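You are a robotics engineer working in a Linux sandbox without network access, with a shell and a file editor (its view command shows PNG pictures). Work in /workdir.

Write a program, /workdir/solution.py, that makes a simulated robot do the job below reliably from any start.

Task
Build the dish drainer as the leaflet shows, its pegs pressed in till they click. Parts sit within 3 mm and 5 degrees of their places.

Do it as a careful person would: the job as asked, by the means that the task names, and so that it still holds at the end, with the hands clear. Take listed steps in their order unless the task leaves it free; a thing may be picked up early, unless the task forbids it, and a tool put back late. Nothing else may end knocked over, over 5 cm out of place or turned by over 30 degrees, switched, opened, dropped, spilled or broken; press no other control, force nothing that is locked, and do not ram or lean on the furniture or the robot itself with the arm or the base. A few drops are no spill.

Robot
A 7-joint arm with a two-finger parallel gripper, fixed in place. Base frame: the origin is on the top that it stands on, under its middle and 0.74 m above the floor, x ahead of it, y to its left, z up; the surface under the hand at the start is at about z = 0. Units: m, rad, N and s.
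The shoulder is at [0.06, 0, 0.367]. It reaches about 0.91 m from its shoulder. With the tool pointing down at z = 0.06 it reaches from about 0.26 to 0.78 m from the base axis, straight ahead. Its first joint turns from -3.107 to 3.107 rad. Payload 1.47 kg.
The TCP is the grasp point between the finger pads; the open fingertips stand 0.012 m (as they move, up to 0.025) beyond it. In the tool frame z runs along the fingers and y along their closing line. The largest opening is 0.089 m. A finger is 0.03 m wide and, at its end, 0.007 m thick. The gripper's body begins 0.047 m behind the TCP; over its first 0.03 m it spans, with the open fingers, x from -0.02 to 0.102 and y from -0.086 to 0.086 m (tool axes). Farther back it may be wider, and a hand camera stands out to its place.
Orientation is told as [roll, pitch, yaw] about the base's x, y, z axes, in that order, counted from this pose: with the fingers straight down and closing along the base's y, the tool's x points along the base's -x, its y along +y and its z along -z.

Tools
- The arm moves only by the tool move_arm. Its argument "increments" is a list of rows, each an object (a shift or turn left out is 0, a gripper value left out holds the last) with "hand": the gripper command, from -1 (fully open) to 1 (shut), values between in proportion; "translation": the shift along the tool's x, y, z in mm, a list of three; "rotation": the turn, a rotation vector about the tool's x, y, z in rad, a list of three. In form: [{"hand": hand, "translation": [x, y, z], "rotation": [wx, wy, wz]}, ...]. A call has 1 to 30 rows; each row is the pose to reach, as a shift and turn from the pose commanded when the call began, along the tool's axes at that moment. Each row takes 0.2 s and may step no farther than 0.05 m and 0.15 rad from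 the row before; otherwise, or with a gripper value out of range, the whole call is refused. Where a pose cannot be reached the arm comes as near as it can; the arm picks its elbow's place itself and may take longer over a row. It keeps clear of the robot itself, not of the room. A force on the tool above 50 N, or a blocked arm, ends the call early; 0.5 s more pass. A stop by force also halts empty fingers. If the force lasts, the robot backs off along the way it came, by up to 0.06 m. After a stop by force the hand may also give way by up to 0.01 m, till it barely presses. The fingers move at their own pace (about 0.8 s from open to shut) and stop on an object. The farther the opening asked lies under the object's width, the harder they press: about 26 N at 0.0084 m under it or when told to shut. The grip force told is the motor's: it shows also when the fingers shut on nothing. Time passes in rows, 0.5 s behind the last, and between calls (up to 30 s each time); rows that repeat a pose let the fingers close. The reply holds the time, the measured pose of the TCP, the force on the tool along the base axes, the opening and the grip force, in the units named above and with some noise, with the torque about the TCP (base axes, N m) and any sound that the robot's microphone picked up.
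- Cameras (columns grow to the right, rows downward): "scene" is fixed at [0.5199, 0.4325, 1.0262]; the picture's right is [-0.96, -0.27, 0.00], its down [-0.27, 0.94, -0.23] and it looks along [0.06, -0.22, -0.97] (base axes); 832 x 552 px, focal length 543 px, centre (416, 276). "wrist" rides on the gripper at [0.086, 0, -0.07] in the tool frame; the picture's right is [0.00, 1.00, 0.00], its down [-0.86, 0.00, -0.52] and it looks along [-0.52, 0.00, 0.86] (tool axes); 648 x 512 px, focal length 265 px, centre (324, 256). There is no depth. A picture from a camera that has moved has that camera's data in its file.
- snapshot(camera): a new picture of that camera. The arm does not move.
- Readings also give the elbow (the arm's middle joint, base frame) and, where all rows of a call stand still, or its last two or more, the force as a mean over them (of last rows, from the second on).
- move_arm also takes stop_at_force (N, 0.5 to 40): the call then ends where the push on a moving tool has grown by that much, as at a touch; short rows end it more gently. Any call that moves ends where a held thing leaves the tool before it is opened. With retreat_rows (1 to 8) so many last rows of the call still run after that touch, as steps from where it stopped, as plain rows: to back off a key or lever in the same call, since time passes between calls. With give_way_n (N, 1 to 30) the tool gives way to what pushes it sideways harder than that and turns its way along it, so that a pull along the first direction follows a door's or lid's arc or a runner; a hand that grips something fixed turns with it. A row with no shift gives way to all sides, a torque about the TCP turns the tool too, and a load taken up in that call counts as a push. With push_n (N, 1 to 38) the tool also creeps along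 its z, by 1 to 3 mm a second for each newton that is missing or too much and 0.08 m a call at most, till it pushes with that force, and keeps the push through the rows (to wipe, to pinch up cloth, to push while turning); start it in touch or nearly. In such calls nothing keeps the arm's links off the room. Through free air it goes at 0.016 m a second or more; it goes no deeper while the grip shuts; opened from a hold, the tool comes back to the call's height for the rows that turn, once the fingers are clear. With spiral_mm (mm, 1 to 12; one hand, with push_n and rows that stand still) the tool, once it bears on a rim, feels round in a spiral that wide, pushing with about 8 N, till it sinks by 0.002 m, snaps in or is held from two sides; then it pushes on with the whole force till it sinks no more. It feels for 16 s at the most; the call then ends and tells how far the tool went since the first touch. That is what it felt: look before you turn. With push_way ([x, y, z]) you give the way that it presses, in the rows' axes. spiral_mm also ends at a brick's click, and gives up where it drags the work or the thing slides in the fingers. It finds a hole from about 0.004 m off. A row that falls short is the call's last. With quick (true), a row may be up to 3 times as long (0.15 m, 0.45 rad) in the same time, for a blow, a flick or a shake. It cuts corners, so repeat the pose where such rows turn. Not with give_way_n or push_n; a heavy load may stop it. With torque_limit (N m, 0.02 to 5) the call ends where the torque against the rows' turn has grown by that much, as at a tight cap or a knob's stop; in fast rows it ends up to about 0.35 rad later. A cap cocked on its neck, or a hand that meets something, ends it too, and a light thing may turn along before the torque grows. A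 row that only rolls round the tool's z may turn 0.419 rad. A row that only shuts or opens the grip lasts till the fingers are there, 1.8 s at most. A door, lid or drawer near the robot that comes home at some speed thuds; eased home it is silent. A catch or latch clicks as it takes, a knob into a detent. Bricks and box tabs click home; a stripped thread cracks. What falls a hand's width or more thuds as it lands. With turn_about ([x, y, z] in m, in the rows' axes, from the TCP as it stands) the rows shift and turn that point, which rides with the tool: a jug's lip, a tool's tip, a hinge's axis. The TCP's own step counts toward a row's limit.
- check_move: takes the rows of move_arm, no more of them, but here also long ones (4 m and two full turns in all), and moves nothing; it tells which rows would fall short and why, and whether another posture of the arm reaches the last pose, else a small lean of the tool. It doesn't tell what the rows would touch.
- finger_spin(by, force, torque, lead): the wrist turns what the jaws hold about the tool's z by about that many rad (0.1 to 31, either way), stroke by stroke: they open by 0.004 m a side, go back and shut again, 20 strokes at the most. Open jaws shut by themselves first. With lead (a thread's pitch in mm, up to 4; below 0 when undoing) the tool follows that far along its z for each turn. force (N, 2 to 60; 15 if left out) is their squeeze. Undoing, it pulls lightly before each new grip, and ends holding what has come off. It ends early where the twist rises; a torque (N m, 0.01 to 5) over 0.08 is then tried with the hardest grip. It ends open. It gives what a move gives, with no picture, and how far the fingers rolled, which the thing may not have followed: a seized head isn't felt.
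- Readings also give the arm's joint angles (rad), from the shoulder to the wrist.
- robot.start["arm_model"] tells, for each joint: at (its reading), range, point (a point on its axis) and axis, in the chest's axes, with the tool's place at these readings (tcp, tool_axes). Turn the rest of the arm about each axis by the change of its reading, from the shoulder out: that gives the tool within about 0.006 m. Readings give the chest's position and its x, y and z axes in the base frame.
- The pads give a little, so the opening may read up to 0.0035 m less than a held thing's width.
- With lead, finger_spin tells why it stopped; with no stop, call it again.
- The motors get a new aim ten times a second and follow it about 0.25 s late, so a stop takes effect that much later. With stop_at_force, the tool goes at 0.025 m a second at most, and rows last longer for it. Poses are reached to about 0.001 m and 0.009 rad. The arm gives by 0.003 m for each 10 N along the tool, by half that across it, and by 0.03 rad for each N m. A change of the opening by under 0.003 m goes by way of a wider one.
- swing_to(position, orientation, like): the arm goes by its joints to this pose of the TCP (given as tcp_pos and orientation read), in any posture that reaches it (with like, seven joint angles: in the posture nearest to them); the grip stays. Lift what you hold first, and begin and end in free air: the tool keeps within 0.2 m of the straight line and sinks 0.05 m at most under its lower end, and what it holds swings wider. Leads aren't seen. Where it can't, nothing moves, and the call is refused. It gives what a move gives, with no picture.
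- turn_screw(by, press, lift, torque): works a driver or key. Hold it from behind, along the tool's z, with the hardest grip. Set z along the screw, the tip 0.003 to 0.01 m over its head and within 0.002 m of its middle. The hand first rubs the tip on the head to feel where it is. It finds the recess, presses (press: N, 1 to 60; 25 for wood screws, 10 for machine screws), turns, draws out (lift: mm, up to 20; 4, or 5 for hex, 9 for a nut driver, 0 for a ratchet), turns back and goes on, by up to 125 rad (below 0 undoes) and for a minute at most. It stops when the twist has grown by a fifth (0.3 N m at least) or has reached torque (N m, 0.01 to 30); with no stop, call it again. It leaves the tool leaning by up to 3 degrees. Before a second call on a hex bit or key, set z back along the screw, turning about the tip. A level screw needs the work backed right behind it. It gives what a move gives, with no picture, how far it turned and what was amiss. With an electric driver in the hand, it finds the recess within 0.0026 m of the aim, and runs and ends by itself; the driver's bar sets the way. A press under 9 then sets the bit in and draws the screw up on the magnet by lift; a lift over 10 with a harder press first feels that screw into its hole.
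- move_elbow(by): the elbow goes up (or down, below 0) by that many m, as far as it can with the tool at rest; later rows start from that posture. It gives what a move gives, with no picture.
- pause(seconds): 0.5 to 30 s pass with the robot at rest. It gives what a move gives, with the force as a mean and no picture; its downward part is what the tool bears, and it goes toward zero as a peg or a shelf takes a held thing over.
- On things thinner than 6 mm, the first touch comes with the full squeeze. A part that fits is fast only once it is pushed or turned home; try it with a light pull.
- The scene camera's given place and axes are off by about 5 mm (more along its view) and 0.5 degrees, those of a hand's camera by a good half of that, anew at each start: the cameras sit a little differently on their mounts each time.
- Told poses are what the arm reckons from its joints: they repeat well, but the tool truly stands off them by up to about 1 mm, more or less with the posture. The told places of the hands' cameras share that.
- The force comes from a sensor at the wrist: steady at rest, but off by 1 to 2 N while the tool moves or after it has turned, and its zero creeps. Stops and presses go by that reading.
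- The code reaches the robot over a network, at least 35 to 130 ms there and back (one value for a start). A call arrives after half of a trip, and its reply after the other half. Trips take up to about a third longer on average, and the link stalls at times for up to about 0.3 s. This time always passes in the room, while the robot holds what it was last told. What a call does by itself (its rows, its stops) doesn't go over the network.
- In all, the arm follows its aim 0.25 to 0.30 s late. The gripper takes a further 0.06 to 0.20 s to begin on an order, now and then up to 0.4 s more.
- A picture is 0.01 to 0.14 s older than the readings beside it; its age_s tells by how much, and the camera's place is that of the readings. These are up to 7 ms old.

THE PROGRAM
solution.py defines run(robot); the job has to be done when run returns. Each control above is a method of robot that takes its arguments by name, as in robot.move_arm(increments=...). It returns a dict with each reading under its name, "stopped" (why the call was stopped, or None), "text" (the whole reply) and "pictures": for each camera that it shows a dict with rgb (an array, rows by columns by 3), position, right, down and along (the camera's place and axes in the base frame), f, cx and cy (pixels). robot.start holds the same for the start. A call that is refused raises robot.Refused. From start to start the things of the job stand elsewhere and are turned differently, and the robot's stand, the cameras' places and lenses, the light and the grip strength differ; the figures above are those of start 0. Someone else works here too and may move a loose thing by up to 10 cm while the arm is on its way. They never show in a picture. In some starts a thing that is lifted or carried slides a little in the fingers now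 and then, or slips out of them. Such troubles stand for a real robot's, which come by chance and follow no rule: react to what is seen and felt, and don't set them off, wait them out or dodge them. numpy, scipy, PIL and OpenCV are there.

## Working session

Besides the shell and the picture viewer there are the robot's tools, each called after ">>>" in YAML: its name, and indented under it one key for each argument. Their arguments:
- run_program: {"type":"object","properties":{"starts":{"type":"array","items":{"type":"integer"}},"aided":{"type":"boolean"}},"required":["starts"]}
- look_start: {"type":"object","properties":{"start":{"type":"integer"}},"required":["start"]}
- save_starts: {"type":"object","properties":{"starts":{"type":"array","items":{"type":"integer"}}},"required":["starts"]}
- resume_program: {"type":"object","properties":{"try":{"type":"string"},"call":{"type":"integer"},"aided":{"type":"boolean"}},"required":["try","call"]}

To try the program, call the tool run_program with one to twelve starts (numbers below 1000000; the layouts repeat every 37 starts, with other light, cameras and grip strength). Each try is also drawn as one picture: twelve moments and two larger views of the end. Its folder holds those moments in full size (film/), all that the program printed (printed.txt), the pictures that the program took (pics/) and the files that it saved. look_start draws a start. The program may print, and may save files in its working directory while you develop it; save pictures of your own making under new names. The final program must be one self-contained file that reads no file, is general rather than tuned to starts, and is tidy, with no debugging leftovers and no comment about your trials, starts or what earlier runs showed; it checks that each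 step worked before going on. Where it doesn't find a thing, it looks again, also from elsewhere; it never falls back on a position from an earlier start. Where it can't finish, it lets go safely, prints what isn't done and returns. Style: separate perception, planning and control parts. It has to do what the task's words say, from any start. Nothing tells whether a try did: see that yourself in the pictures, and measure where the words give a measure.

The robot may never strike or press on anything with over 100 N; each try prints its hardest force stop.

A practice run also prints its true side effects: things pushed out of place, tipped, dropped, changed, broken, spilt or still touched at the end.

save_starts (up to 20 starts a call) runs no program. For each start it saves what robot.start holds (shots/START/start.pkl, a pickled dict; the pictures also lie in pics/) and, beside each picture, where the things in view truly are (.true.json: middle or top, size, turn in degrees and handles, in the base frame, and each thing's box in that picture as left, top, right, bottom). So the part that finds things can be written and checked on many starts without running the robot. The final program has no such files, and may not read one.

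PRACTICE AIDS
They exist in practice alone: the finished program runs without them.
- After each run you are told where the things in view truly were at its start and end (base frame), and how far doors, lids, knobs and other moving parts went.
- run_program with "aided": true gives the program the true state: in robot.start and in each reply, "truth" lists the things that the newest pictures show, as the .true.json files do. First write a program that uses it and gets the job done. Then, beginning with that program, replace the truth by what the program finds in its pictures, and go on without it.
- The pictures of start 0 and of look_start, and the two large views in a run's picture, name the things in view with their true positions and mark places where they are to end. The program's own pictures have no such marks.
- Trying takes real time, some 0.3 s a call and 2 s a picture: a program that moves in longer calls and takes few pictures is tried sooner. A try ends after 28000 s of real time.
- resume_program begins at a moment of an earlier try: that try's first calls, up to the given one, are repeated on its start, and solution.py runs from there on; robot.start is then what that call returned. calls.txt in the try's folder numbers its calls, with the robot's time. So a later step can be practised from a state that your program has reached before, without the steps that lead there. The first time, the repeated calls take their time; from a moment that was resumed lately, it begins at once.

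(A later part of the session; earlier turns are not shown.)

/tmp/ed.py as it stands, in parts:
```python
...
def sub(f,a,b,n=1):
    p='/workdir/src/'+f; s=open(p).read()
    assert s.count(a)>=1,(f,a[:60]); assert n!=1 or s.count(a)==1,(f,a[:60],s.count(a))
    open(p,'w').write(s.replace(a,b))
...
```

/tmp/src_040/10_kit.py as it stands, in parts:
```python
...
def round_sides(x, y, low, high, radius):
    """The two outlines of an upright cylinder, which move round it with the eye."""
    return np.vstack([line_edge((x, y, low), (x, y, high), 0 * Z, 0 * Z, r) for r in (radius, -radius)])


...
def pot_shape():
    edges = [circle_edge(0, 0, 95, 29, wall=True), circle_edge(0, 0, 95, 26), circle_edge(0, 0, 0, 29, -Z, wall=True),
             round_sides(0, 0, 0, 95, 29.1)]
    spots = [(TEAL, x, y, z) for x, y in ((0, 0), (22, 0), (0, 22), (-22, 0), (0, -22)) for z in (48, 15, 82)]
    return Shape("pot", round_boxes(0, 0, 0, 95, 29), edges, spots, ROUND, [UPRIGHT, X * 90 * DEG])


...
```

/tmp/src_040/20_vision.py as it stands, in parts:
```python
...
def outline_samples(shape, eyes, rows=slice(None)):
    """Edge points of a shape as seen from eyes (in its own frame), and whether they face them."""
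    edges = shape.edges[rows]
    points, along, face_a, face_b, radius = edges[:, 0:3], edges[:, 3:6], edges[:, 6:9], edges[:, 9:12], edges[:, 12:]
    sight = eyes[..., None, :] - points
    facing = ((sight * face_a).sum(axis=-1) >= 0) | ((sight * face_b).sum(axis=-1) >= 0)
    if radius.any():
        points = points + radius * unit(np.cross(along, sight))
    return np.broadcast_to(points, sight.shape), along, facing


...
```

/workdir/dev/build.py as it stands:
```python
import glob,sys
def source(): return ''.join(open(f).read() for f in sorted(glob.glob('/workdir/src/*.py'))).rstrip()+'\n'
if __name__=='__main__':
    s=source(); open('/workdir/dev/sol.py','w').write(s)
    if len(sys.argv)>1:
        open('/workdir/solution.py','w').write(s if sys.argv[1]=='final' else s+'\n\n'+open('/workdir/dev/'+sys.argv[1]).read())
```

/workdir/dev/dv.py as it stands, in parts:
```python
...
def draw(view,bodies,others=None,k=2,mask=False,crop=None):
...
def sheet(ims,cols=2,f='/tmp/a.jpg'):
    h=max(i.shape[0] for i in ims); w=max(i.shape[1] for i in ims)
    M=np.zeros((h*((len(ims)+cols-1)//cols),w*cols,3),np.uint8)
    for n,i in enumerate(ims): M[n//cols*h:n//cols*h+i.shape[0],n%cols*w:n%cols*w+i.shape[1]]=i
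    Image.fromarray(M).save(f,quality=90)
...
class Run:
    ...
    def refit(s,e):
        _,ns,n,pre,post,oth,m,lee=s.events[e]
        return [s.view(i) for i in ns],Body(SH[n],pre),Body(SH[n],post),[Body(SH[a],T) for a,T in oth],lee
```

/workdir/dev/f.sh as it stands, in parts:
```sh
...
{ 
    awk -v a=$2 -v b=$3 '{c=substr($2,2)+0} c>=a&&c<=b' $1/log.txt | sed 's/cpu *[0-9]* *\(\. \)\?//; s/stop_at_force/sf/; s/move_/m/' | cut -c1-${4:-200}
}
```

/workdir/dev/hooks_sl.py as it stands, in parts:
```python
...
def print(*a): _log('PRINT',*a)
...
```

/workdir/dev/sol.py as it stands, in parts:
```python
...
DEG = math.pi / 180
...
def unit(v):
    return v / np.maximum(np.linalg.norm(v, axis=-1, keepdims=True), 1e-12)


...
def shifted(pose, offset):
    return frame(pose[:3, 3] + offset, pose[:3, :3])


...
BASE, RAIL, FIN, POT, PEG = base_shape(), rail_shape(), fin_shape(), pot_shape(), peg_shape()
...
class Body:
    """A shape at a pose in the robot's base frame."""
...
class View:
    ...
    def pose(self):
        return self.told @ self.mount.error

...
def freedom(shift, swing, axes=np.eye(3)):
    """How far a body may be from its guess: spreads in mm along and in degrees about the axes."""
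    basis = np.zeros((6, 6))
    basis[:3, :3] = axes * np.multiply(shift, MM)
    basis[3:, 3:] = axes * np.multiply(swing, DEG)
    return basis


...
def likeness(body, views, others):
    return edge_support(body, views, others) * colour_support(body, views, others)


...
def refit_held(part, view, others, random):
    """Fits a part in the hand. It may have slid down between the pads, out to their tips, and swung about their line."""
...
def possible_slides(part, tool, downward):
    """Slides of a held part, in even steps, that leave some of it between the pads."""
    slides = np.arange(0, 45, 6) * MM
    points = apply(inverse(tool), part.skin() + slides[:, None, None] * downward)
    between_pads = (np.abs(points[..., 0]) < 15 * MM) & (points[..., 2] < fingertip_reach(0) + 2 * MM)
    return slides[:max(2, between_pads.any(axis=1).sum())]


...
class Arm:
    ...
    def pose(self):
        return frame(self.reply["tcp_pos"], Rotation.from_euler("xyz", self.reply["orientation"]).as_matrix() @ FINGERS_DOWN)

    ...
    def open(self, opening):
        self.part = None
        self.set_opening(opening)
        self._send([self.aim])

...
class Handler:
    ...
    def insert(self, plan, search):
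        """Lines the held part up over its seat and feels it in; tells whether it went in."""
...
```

```bash
cd /workdir/runs; for d in 047_*; do echo "== $d snaps $(grep -c 'snap' $d/log.txt)"; grep -E "INJ|PRINT|Traceback|Error|HELD e[0-9]+ (pot|fin)|INSERT (False|True pot)|thud" $d/log.txt | sed 's/cpu *[0-9]* //' | cut -c1-150; done
```

```text
== 047_start2006 snaps 5
 50.4 c30 INJ low False
 72.5 c45 PRINT Looking again: the rail is not where it was.
143.5 c91 INJ slide fin
149.6 c95 HELD e19 fin 0.69 d [0.0, 0.1, -24.4] err [-1.0, -0.2, -2.0] tilt 0.5/0
173.1 c112 HELD e25 fin 0.62 d [-0.3, -0.4, -5.2] err [-0.8, 0.1, -0.3] tilt 0.2/0
199.0 c132 HELD e31 fin 0.60 d [-0.2, 0.1, -1.1] err [-0.5, -0.2, -0.8] tilt 0.2/0
226.5 c151 HELD e37 fin 0.60 d [-0.4, 0.3, 0.1] err [-0.8, -1.0, -1.5] tilt 0.2/0
253.5 c170 HELD e43 fin 0.53 d [-0.7, -0.3, -1.9] err [-0.9, -0.2, 0.3] tilt 0.3/1
273.3 c184 INJ slide pot
282.7 c188 HELD e49 pot 0.79 d [4.6, -4.1, -29.3] err [3.0, -3.2, -0.5] tilt 1.8/1
287.2 c191 INSERT False pot [0.9, -0.3, 9.1] 
290.0 c194 HELD e51 pot 0.68 d [-7.0, 4.6, 0.1] err [-1.1, -0.4, -1.4] tilt 6.9/7
295.9 c199 HELD e53 pot 0.72 d [-1.8, 0.6, -0.9] err [-2.8, -0.5, -2.3] tilt 0.6/0
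295.9 c199 INSERT True pot [-1.6, 0.2, -0.6] 
445.9 c314 PRINT The drainer is built.
== 047_start2010 snaps 5
 54.0 c30 INJ low True
107.4 c64 INJ slide fin
113.7 c68 HELD e15 fin 0.58 d [-0.4, 0.0, -24.1] err [0.6, 0.4, 0.2] tilt 0.3/1
137.1 c85 HELD e21 fin 0.56 d [-0.0, 0.0, 1.5] err [1.0, 0.2, 1.6] tilt 0.4/0
168.1 c110 HELD e27 fin 0.61 d [-0.2, -0.1, -3.8] err [0.8, 0.4, 0.7] tilt 0.1/0
195.3 c132 HELD e33 fin 0.62 d [0.0, 0.1, 1.5] err [0.7, -0.3, 0.5] tilt 0.1/0
225.1 c154 HELD e39 fin 0.59 d [-0.2, -0.0, 0.5] err [1.1, -0.1, 1.0] tilt 0.3/0
245.9 c168 INJ slide pot
252.7 c172 HELD e45 pot 0.70 d [-18.7, 18.5, -21.5] err [-0.1, 1.0, -0.3] tilt 45.3/45
256.2 c174 HELD e47 pot 0.70 d [0.2, -0.2, -0.1] err [-0.2, 0.6, 0.1] tilt 44.8/45
261.0 c176 HELD e48 pot 0.68 d [-0.7, -0.6, -0.5] err [0.6, -0.5, -1.2] tilt 0.5/0
265.5 c180 HELD e50 pot 0.58 d [0.8, 0.7, 0.4] err [1.2, -0.3, -0.9] tilt 1.2/0
265.5 c180 INSERT True pot [1.0, 0.3, -0.1] 
413.7 c293 PRINT The drainer is built.
== 047_start2015 snaps 5
 55.8 c30 INJ low False
110.7 c65 INJ slide fin
117.2 c69 HELD e15 fin 0.64 d [-0.2, -0.1, -24.4] err [0.1, -0.1, -1.0] tilt 0.5/0
142.5 c86 HELD e21 fin 0.64 d [-0.1, 0.2, 0.7] err [-0.0, -0.8, -0.8] tilt 0.2/0
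174.0 c108 HELD e27 fin 0.65 d [-0.1, 0.0, -5.5] err [-0.7, -0.3, 0.3] tilt 0.1/0
201.2 c127 HELD e33 fin 0.64 d [-0.0, 0.1, 0.4] err [-0.3, 0.0, -1.1] tilt 0.4/0
231.8 c147 HELD e39 fin 0.62 d [-0.5, -0.5, -0.5] err [-0.1, 0.5, 1.0] tilt 0.3/0
253.6 c161 INJ slide pot
261.3 c165 HELD e45 pot 0.74 d [4.6, -4.6, -29.5] err [4.1, -4.7, 0.4] tilt 1.8/1
266.0 c168 INSERT False pot [0.7, -0.9, 9.6] 
269.9 c172 HELD e47 pot 0.75 d [-8.1, 7.8, -0.5] err [-1.5, 1.5, -0.6] tilt 7.1/7
274.3 c175 HELD e49 pot 0.69 d [0.6, -0.6, 0.3] err [-1.0, 0.9, -1.3] tilt 0.2/0
274.3 c175 INSERT True pot [0.8, -0.2, -0.3] 
431.9 c289 PRINT The drainer is built.
== 047_start2020 snaps 5
 50.2 c30 INJ low True
100.8 c64 INJ slide fin
106.8 c68 HELD e15 fin 0.66 d [0.4, -0.3, -22.8] err [-0.1, -0.7, 0.4] tilt 0.8/1
129.7 c85 HELD e21 fin 0.51 d [-0.2, 0.0, -23.0] err [0.2, -0.9, 0.3] tilt 0.3/0
154.2 c105 HELD e27 fin 0.58 d [-0.3, -0.3, 0.4] err [-0.1, -1.9, 0.5] tilt 0.2/0
180.0 c124 HELD e33 fin 0.58 d [-0.1, -0.4, 0.4] err [0.4, -1.2, 0.6] tilt 0.2/0
206.7 c143 HELD e39 fin 0.60 d [0.2, -0.6, -1.1] err [0.0, -1.8, -0.2] tilt 0.1/0
226.7 c157 INJ slide pot
233.2 c161 HELD e45 pot 0.78 d [-18.3, -17.9, -19.3] err [-0.7, -0.6, 0.0] tilt 44.0/44
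236.6 c163 HELD e47 pot 0.76 d [-0.0, 0.6, 0.1] err [-0.6, -0.7, 0.7] tilt 44.0/44
241.8 c165 HELD e48 pot 0.76 d [0.9, -1.0, 0.3] err [1.0, -1.3, 0.1] tilt 1.2/0
245.9 c169 HELD e50 pot 0.78 d [-0.7, 0.6, -0.6] err [-0.5, 0.1, -0.9] tilt 0.8/0
245.9 c169 INSERT True pot [-0.3, 0.7, -0.3] 
394.3 c284 PRINT The drainer is built.
== 047_start2022 snaps 5
 49.1 c30 INJ low True
 99.1 c64 INJ slide fin
105.2 c68 HELD e15 fin 0.59 d [-0.3, 0.1, -23.5] err [0.2, -0.5, -0.3] tilt 0.6/1
128.3 c85 HELD e21 fin 0.62 d [0.1, -0.2, 1.5] err [0.6, 0.4, 0.8] tilt 0.3/0
156.2 c105 HELD e27 fin 0.63 d [0.1, 0.0, 2.0] err [0.2, 0.2, 0.7] tilt 0.1/0
182.1 c123 HELD e33 fin 0.68 d [0.2, 0.0, -0.1] err [0.5, -0.3, 0.6] tilt 0.1/1
209.7 c144 HELD e39 fin 0.61 d [0.0, -0.1, -2.4] err [0.0, 0.3, 0.6] tilt 0.1/0
228.2 c158 INJ slide pot
236.6 c162 HELD e45 pot 0.72 d [-22.3, 4.5, -18.5] err [-1.4, -1.2, 0.3] tilt 46.5/45
240.0 c164 HELD e47 pot 0.79 d [1.9, 0.2, -2.4] err [1.1, -1.3, -2.9] tilt 41.6/45
244.9 c166 HELD e48 pot 0.80 d [-0.4, 0.1, -0.0] err [1.2, -0.2, -0.5] tilt 0.7/2
249.0 c170 HELD e50 pot 0.79 d [-0.2, -0.1, -0.1] err [0.9, -0.7, -0.8] tilt 0.4/1
249.0 c170 INSERT True pot [0.9, -0.6, 0.3] 
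253.7 c173 PRINT Looking again: the arm fell short of its aim.
425.8 c303 PRINT The drainer is built.
== 047_start2023 snaps 5
 52.2 c30 INJ low True
104.1 c64 INJ slide fin
110.6 c68 PRINT Looking again: the fin slipped out of the fingers.
187.5 c106 HELD e19 fin 0.67 d [-0.1, 0.0, -6.8] err [-0.5, -0.2, -8.9] tilt 0.1/0
211.9 c124 HELD e25 fin 0.65 d [-0.0, -0.1, 0.9] err [-0.0, 0.0, 0.2] tilt 0.1/0
241.1 c145 HELD e31 fin 0.64 d [-0.0, -0.0, 0.5] err [-0.2, -0.7, -0.2] tilt 0.1/1
268.9 c164 HELD e37 fin 0.65 d [0.1, -0.0, 0.6] err [0.2, -0.3, -0.3] tilt 0.2/0
295.6 c182 HELD e43 fin 0.63 d [-0.1, -0.2, -4.2] err [0.0, -0.6, 0.1] tilt 0.5/1
318.4 c199 INJ slide pot
326.6 c203 HELD e49 pot 0.69 d [-19.4, 19.1, -21.2] err [-0.8, 0.8, -0.5] tilt 44.0/44
329.8 c205 HELD e51 pot 0.77 d [0.1, 0.5, 0.2] err [-0.2, 0.4, -1.0] tilt 43.8/44
335.0 c207 HELD e52 pot 0.73 d [0.6, -0.2, -0.1] err [0.4, 0.1, -1.6] tilt 0.1/0
338.3 c210 HELD e54 pot 0.57 d [0.2, 0.4, 0.6] err [-0.0, 0.6, -1.2] tilt 0.7/0
338.3 c210 INSERT True pot [0.5, 0.8, 0.4] 
487.2 c324 PRINT The drainer is built.
```

```bash
cd /workdir/runs; grep -n -A14 "INSERT True pot" 047_start2022/log.txt | cut -c1-260; grep -n -B14 -A8 "HELD e19 fin" 047_start2023/log.txt | cut -c1-220; cd ../dev; cat > t13.py <<'E'
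from dv import *
ims=[]
for run,e in (('047_start2006',49),('047_start2015',45),('047_start2023',19)):
    R=Run(run); V,pre,post,oth,_=R.refit(e); v=V[0]
    nm={'pot':'cutlery pot','fin':'plate fin'}[pre.shape.name]
    c=min((np.array(t['centre']) for t in v.truth if t['name']==nm),key=lambda c:np.linalg.norm(c-post.middle))
    tr=Body(pre.shape,shifted(pre.pose,c-pre.middle))
    print(run,'pre-truth',np.round((pre.middle-c)*1000,1),'post %.2f'%likeness(post,V,oth),'true %.2f'%likeness(tr,V,oth))
    ims+=[draw(v,[post],oth,k=2,crop=(200,100,450,440)),draw(v,[tr],oth,k=2,crop=(200,100,450,440))]
    if pre.shape is POT:
        axes=v.tool[:3,:3]; down=unit(axes[:,1]*axes[2,1]-Z)
        for s in possible_slides(pre,v.tool,down):
            t=Body(POT,shifted(pre.pose,s*down)); r=refit(t,V,oth,freedom((2,0.6,3),(0.8,4,0.8),axes),np.random.default_rng(0))
            print('  slide %.3f %.2f'%(s,r),np.round((t.middle-c)*1000,1),'tilt %.1f'%(math.acos(min(1,t.pose[2,2]))/DEG))
sheet(ims,4)
E
./py t13.py
```

```text
211:249.0 c170 cpu 36 INSERT True pot [0.9, -0.6, 0.3] 
212-251.1 c171 cpu 36    . move_ 1  [0.4063, -0.0647, 0.1189] F [0.2, 0.0, 0.2] w 0.0703 0.1 q3 -1.944 lag [0.6, -0.2, 1.4]
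213-252.7 c172 cpu 36    . move_ 5  [0.3654, -0.0764, 0.1634] F [0.3, -0.1, 0.3] w 0.0703 0.1 q3 -1.438 lag [-0.6, 0.1, -0.1]
214-253.7 c173 cpu 36    . move_ 1  [0.3658, -0.0764, 0.169] F [0.0, -0.1, 0.1] w 0.0703 0.1 q3 -1.374 out of reach, approached as far as the arm can: row 1 (row 1: the arm would meet the robot's body; short by 0.021 m and 0.0 rad) lag [0.0, 0.0, 0.0]
215-253.7 c173 cpu 36 PRINT Looking again: the arm fell short of its aim.
216-254.7 c174 cpu 36    . move_ 1  [0.3658, -0.0764, 0.1689] F [0.0, -0.2, 0.2] w 0.0804 0.0 q3 -1.374 lag [0.0, 0.0, -0.1]
217-255.7 c175 cpu 36    . move_ 9 {'stop_at_force': 20} [0.3658, -0.0764, 0.1689] F [0.1, -0.1, 0.0] w 0.0804 0.1 q3 -1.374 out of reach, approached as far as the arm can: row 1 (row 1: the arm would meet the robot's body; short by 0.005 m and 0.0 rad) lag [0
218-256.8 c176 cpu 36    . move_ 2  [0.3853, -0.0811, 0.2121] F [-0.1, -0.1, -0.1] w 0.0888 0.0 q3 -0.955 lag [0.1, 0.2, -0.2]
219-259.4 c177 cpu 36    . swing 0  [0.7503, 0.0003, 0.2123] F [0.1, -0.1, -0.1] w 0.0888 0.0 q3 0.0 lag [0.3, 0.4, 0.0]
220-262.3 c179 cpu 37    . swing 0  [0.7403, 0.0103, 0.2127] F [0.6, 0.1, 0.0] w 0.0888 0.1 q3 -0.04 lag [0.3, 0.4, 0.4]
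221-263.2 c180 cpu 37    . move_ 1  [0.7401, 0.0099, 0.1922] F [0.1, -0.2, -0.3] w 0.0888 0.0 q3 -0.042 lag [0.1, -0.0, -0.1]
222-265.1 c182 cpu 37    . swing 0  [0.5297, -0.0295, 0.1927] F [0.1, 0.1, -0.2] w 0.0888 0.1 q3 -0.065 lag [-0.3, 0.6, 0.4]
223-266.3 c184 cpu 37    . move_ 2  [0.5302, -0.0298, 0.242] F [-0.1, 0.1, -0.3] w 0.0888 0.1 q3 -0.054 lag [0.2, 0.3, -0.3]
224-267.8 c185 cpu 37    . swing 0  [0.3601, 0.0002, 0.2419] F [0.7, 0.1, -0.2] w 0.0888 0.0 q3 0.014 lag [0.1, 0.3, -0.4]
225-270.5 c187 cpu 37    . swing 0  [0.3396, 0.0098, 0.2422] F [0.2, 0.0, 0.0] w 0.0888 0.1 q3 -0.002 lag [-0.4, -0.1, -0.1]
119-141.7 c95 cpu 52       rail 0.69 [570.0, 88.0, 36.0] err [0.2, -0.0, -0.9] tilt 0.0/0
120-141.7 c95 cpu 52       rail 0.79 [571.0, 8.0, 36.0] err [-0.4, -0.8, -0.7] tilt 0.5/0
121-141.7 c95 cpu 52       fin 0.84 [686.0, 81.0, 31.0] err [0.3, -0.8, -0.9] tilt 56.4/57
122-141.7 c95 cpu 54 PLAN e17 fin [686.0, 81.0, 31.0] hold [0.0, -30.0, 70.0] depth 24 cant 16 open 24 pick (266, [-3.0, -40.0]) place (270, [0.0, 0.0]) 
123-173.2 c96 cpu 54    . move_ 1  [0.5499, 0.08, 0.2016] F [0.2, -0.2, 0.2] w 0.0245 0.2 q3 -0.005 lag [-0.0, -0.0, -0.4]
124-175.3 c97 cpu 54    . swing 0  [0.627, 0.0544, 0.2025] F [0.0, 0.0, 0.0] w 0.0245 0.0 q3 -0.726 lag [-0.0, -0.7, 0.5]
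125-176.5 c98 cpu 54    . move_ 3  [0.6272, 0.0548, 0.0872] F [0.4, 0.1, 0.3] w 0.0245 0.0 q3 -0.658 lag [0.2, -0.3, 0.0]
126-176.5 c99 cpu 54 REFIT e18 check_before_taking fin 0.81 d [0.5, 0.0, -0.0] [0.1, -0.2, -0.0] err [0.8, -0.8, -0.9] tilt 56.6/57
127-177.8 c100 cpu 54    . move_ 2  [0.6348, 0.0541, 0.0772] F [-0.2, 0.2, 0.1] w 0.0245 0.1 q3 -0.641 lag [-0.4, -0.4, -0.7]
128-179.6 c101 cpu 54    . move_ 6 {'stop_at_force': 8} [0.6547, 0.0537, 0.0557] F [0.1, -0.1, -0.3] w 0.0245 0.0 q3 -0.602 lag [-0.3, 0.0, -0.1]
129-180.8 c102 cpu 54    . move_ 3 {'stop_at_force': 6} [0.6629, 0.053, 0.0646] F [-0.5, 0.2, -0.4] w 0.0245 0.2 q3 -0.595 lag [-0.3, -0.1, -0.3]
130-182.2 c103 cpu 54    . move_ 1  [0.6643, 0.0527, 0.0669] F [0.7, -0.3, 2.7] w 0.006 27.5 q3 -0.6 lag [1.1, -0.4, 2.0]
131-184.1 c104 cpu 54    . move_ 6 {'stop_at_force': 12} [0.6629, 0.0535, 0.0933] F [0.1, 0.3, -0.6] w 0.006 27.4 q3 -0.602 lag [-0.3, 0.4, 0.4]
132-187.5 c105 cpu 54    . move_ 12  [0.5015, 0.0192, 0.1538] F [-0.5, 0.0, -0.2] w 0.006 27.4 q3 0.393 lag [-0.4, -0.0, 0.2]
133:187.5 c106 cpu 55 HELD e19 fin 0.67 d [-0.1, 0.0, -6.8] err [-0.5, -0.2, -8.9] tilt 0.1/0
134-187.5 c106 cpu 55 REFIT e20 follow_board base 0.72 d [0.0, 0.0, 0.1] [0.0, 0.0, 0.0] err [-0.0, -0.2, -2.1] tilt 0.0/0
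135-188.6 c107 cpu 55    . move_ 1  [0.5025, 0.019, 0.1541] F [-0.3, 0.1, -0.8] w 0.006 27.0 q3 0.393 lag [0.4, -0.3, 0.3]
136-191.0 c108 cpu 55    . move_ 9 {'stop_at_force': 8} [0.5017, 0.0198, 0.1095] F [0.2, -0.3, -0.7] w 0.006 27.4 q3 0.339 lag [-0.4, 0.5, -0.7]
137-191.0 c108 cpu 55 INSERT True fin [-0.3, 0.6, -2.0] 
138-192.0 c109 cpu 55    . move_ 1  [0.5016, 0.0195, 0.1098] F [-0.1, -0.2, 0.2] w 0.018 0.0 q3 0.339 lag [-0.5, 0.2, -0.4]
139-193.2 c110 cpu 55    . move_ 3  [0.5019, 0.0192, 0.1518] F [-0.3, 0.2, -0.2] w 0.018 0.0 q3 0.391 lag [-0.3, -0.2, -0.4]
140-194.1 c111 cpu 55    . move_ 1  [0.5017, 0.0193, 0.1669] F [0.0, -0.1, -0.1] w 0.018 0.1 q3 0.403 lag [-0.5, -0.1, -0.3]
141-195.3 c112 cpu 55    . swing 0  [0.5521, 0.0188, 0.1669] F [0.0, 0.3, 0.0] w 0.018 0.1 q3 -0.002 lag [-0.1, -0.5, -0.3]
047_start2006 pre-truth [-1.7  0.9 28.9] post 0.79 true 0.29
  slide 0.000 0.43 [-4.6  1.5 19.5] tilt 1.2
  slide 0.006 0.48 [-0.  -1.4 21.3] tilt 0.4
  slide 0.012 0.43 [ 1.1 -1.9 19.5] tilt 1.2
  slide 0.018 0.50 [-4.7  2.5  1. ] tilt 9.7
  slide 0.024 0.79 [ 3.  -3.3 -0.4] tilt 1.8
  slide 0.030 0.78 [ 3.  -3.3 -0.5] tilt 1.8
  slide 0.036 0.78 [ 3.  -3.3 -0.4] tilt 1.8
  slide 0.042 0.78 [ 2.9 -3.2 -0.5] tilt 1.8
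047_start2015 pre-truth [-0.6 -0.1 29.9] post 0.74 true 0.49
  slide 0.000 0.47 [ 0.7 -0.5 21.1] tilt 1.9
  slide 0.006 0.49 [ 2.2 -1.8 21.1] tilt 1.9
  slide 0.012 0.53 [ 2.8 -3.6 21.2] tilt 1.7
  slide 0.018 0.46 [-3.1  1.4  1.9] tilt 9.5
  slide 0.024 0.75 [-1.3  0.8 -1.1] tilt 1.0
  slide 0.030 0.74 [-1.4  0.7 -1.1] tilt 1.1
  slide 0.036 0.74 [ 4.1 -4.7  0.4] tilt 1.8
  slide 0.042 0.75 [ 4.  -4.8  0.4] tilt 1.9
047_start2023 pre-truth [-0.5 -0.3 -2.1] post 0.67 true 0.16
```

View /tmp/a.jpg

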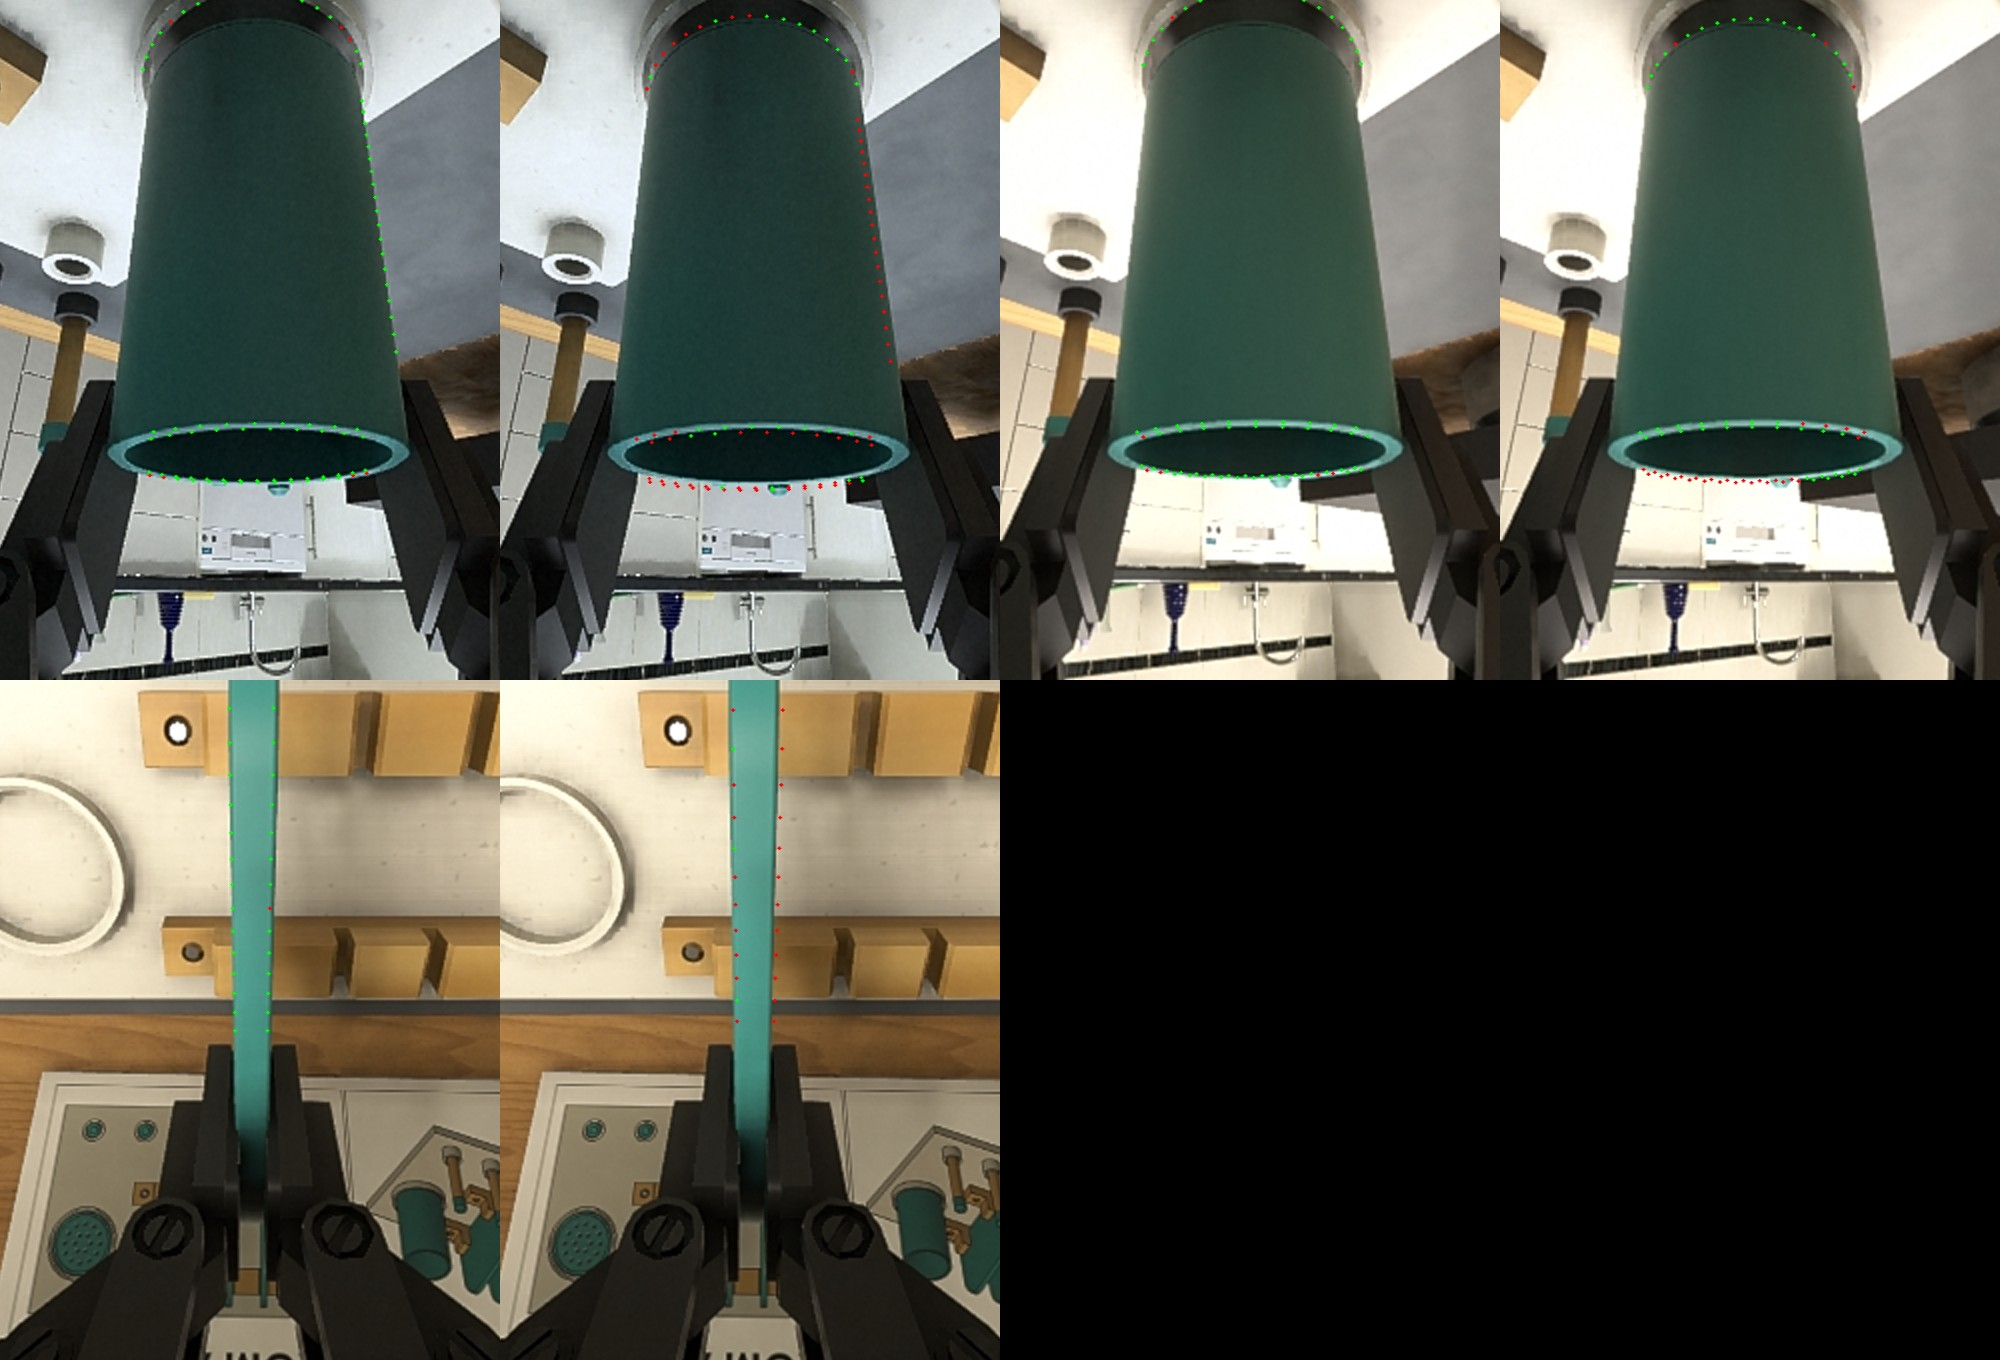

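```bash
cd /workdir/dev; cat > t14.py <<'E'
import re
from dv import *
NM={'pot':'cutlery pot','peg':'cup peg'}
out={}
for d in sorted(glob.glob('/workdir/runs/047_*')+glob.glob('/workdir/runs/039_*')+glob.glob('/workdir/runs/032_*')):
    R=Run(os.path.basename(d))
    for l in open(R.dir+'/log.txt'):
        m=re.search(r'(HELD) e(\d+) ()(pot|peg)',l) or re.search(r'(REFIT) e(\d+) (check_before_taking|check_seated) (pot)',l)
        if not m: continue
        V,pre,post,oth,lee=R.refit(int(m[2])); ts=[t for t in V[0].truth if t['name']==NM[m[4]]]
        if not ts: continue
        t=min(ts,key=lambda t:np.linalg.norm(t['centre']-post.middle)); b=Body(pre.shape,pre.pose); rng=np.random.default_rng(0)
        if m[1]=='HELD': refit_held(b,V[0],oth,rng)
        else: refit(b,V,oth,lee,rng)
        e=(b.middle-t['centre'])*1000; r=np.r_[np.linalg.norm(e[:2]),e[2],abs(math.acos(min(1,b.pose[2,2]))/DEG-t['tilt']),likeness(b,V,oth)]
        out.setdefault(m[4]+' '+(m[3] or 'held'),[]).append(r)
        if r[0]>2.5 or r[2]>2.5 or r[3]<0.55: print(os.path.basename(d),m[2],m[4],m[3],r.round(2))
    R.cache={}
for k,v in out.items(): v=np.array(v); print(k,len(v),'mean',v.mean(0).round(2),'max',v.max(0).round(2),'min score %.2f'%v[:,3].min())
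E
./py t14.py; cat > /tmp/e4.py <<'E'
import sys; sys.path.insert(0,'/tmp')
from ed import *
sub('20_vision.py','''        points = points + radius * unit(np.cross(along, sight))
''','''        side = np.cross(along, sight)
        sine = np.clip(radius / (np.linalg.norm(side, axis=-1, keepdims=True) + 1e-9), -1, 1)
        points = points + radius * (np.sqrt(1 - sine ** 2) * unit(side) + sine * np.cross(unit(side), along))
        facing = facing & (np.abs(sine[..., 0]) < 0.9)
''')
sub('10_kit.py','round_sides(0, 0, 0, 95, 29.1)','round_sides(0, 0, 0, 95, 29)')
E
python3 /tmp/e4.py; echo ---- new; ./py t14.py
```

```text
032_start81 49 pot  [ 2.71 -0.05  0.67  0.62]
032_start87 45 pot  [4.06 3.93 2.49 0.66]
032_start88 49 pot  [0.74 1.8  3.62 0.72]
032_start88 67 peg  [ 2.76 -2.52  0.04  0.64]
032_start90 49 pot  [ 2.86 -0.82  0.51  0.78]
039_start1084 47 pot  [ 2.79 -0.41  0.02  0.79]
047_start2006 49 pot  [ 4.49 -0.44  0.74  0.79]
047_start2006 51 pot  [ 2.68 -1.77  0.22  0.64]
047_start2006 53 pot  [ 2.58 -1.07  0.93  0.7 ]
047_start2022 48 pot  [ 1.79 -0.35  2.74  0.83]
047_start2022 50 pot  [ 2.37 -0.6   3.03  0.82]
pot check_before_taking 20 mean [ 0.96 -0.63  0.57  0.72] max [1.54 0.35 0.98 0.8 ] min score 0.61
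pot held 37 mean [ 1.63 -0.26  0.83  0.73] max [4.49 3.93 3.62 0.83] min score 0.56
pot check_seated 19 mean [ 0.92 -1.09  0.2   0.82] max [ 1.75 -0.6   0.6   0.85] min score 0.74
peg held 100 mean [ 0.79 -1.52  0.33  0.72] max [ 2.76 -0.16  0.72  0.82] min score 0.64
---- new
032_start88 52 pot check_seated [ 2.63 -0.94  0.21  0.79]
032_start88 67 peg  [ 3.18 -2.89  0.06  0.64]
047_start2010 50 pot  [ 0.99 -1.2   0.16  0.54]
pot check_before_taking 20 mean [ 0.96 -0.67  0.57  0.79] max [1.65 0.11 0.88 0.85] min score 0.72
pot held 37 mean [ 1.15 -0.53  0.5   0.78] max [2.26 0.78 2.15 0.86] min score 0.54
pot check_seated 19 mean [ 1.61 -1.34  0.2   0.83] max [ 2.63 -0.94  0.59  0.88] min score 0.76
peg held 100 mean [ 0.82 -1.58  0.32  0.72] max [ 3.18 -0.14  0.69  0.81] min score 0.64
```

```bash
cd /workdir; ls; ls src dev; wc -l src/*; cat dev/t14.py
```

```text
dev
pics
runs
shots
solution.py
src
start0
dev:
__pycache__
bm.py
build.py
dv.py
exp1.py
exp2.py
f.sh
hooks.py
hooks_inj.py
hooks_res.py
hooks_sl.py
hooks_stop.py
inj_sl.py
inject.py
kin.py
lib0.py
mk.sh
mkres.py
mkstop.sh
mont.py
pl.py
py
slips.py
sm.py
sol.py
t.py
t1.py
t10.py
t11.py
t12.py
t13.py
t14.py
t2.py
t3.py
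t4.py
t5.py
t6.py
t7.py
t8.py
t9.py
t_find.py
t_hand.py
vis.py

src:
00_head.py
10_kit.py
15_hand.py
20_vision.py
25_search.py
28_scene.py
40_plan.py
60_control.py
80_job.py
   111 src/00_head.py
   244 src/10_kit.py
    27 src/15_hand.py
   233 src/20_vision.py
   174 src/25_search.py
   298 src/28_scene.py
   474 src/40_plan.py
   166 src/60_control.py
   376 src/80_job.py
  2103 total
import re
from dv import *
NM={'pot':'cutlery pot','peg':'cup peg'}
out={}
for d in sorted(glob.glob('/workdir/runs/047_*')+glob.glob('/workdir/runs/039_*')+glob.glob('/workdir/runs/032_*')):
    R=Run(os.path.basename(d))
    for l in open(R.dir+'/log.txt'):
        m=re.search(r'(HELD) e(\d+) ()(pot|peg)',l) or re.search(r'(REFIT) e(\d+) (check_before_taking|check_seated) (pot)',l)
        if not m: continue
        V,pre,post,oth,lee=R.refit(int(m[2])); ts=[t for t in V[0].truth if t['name']==NM[m[4]]]
        if not ts: continue
        t=min(ts,key=lambda t:np.linalg.norm(t['centre']-post.middle)); b=Body(pre.shape,pre.pose); rng=np.random.default_rng(0)
        if m[1]=='HELD': refit_held(b,V[0],oth,rng)
        else: refit(b,V,oth,lee,rng)
        e=(b.middle-t['centre'])*1000; r=np.r_[np.linalg.norm(e[:2]),e[2],abs(math.acos(min(1,b.pose[2,2]))/DEG-t['tilt']),likeness(b,V,oth)]
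        out.setdefault(m[4]+' '+(m[3] or 'held'),[]).append(r)
        if r[0]>2.5 or r[2]>2.5 or r[3]<0.55: print(os.path.basename(d),m[2],m[4],m[3],r.round(2))
    R.cache={}
for k,v in out.items(): v=np.array(v); print(k,len(v),'mean',v.mean(0).round(2),'max',v.max(0).round(2),'min score %.2f'%v[:,3].min())
```

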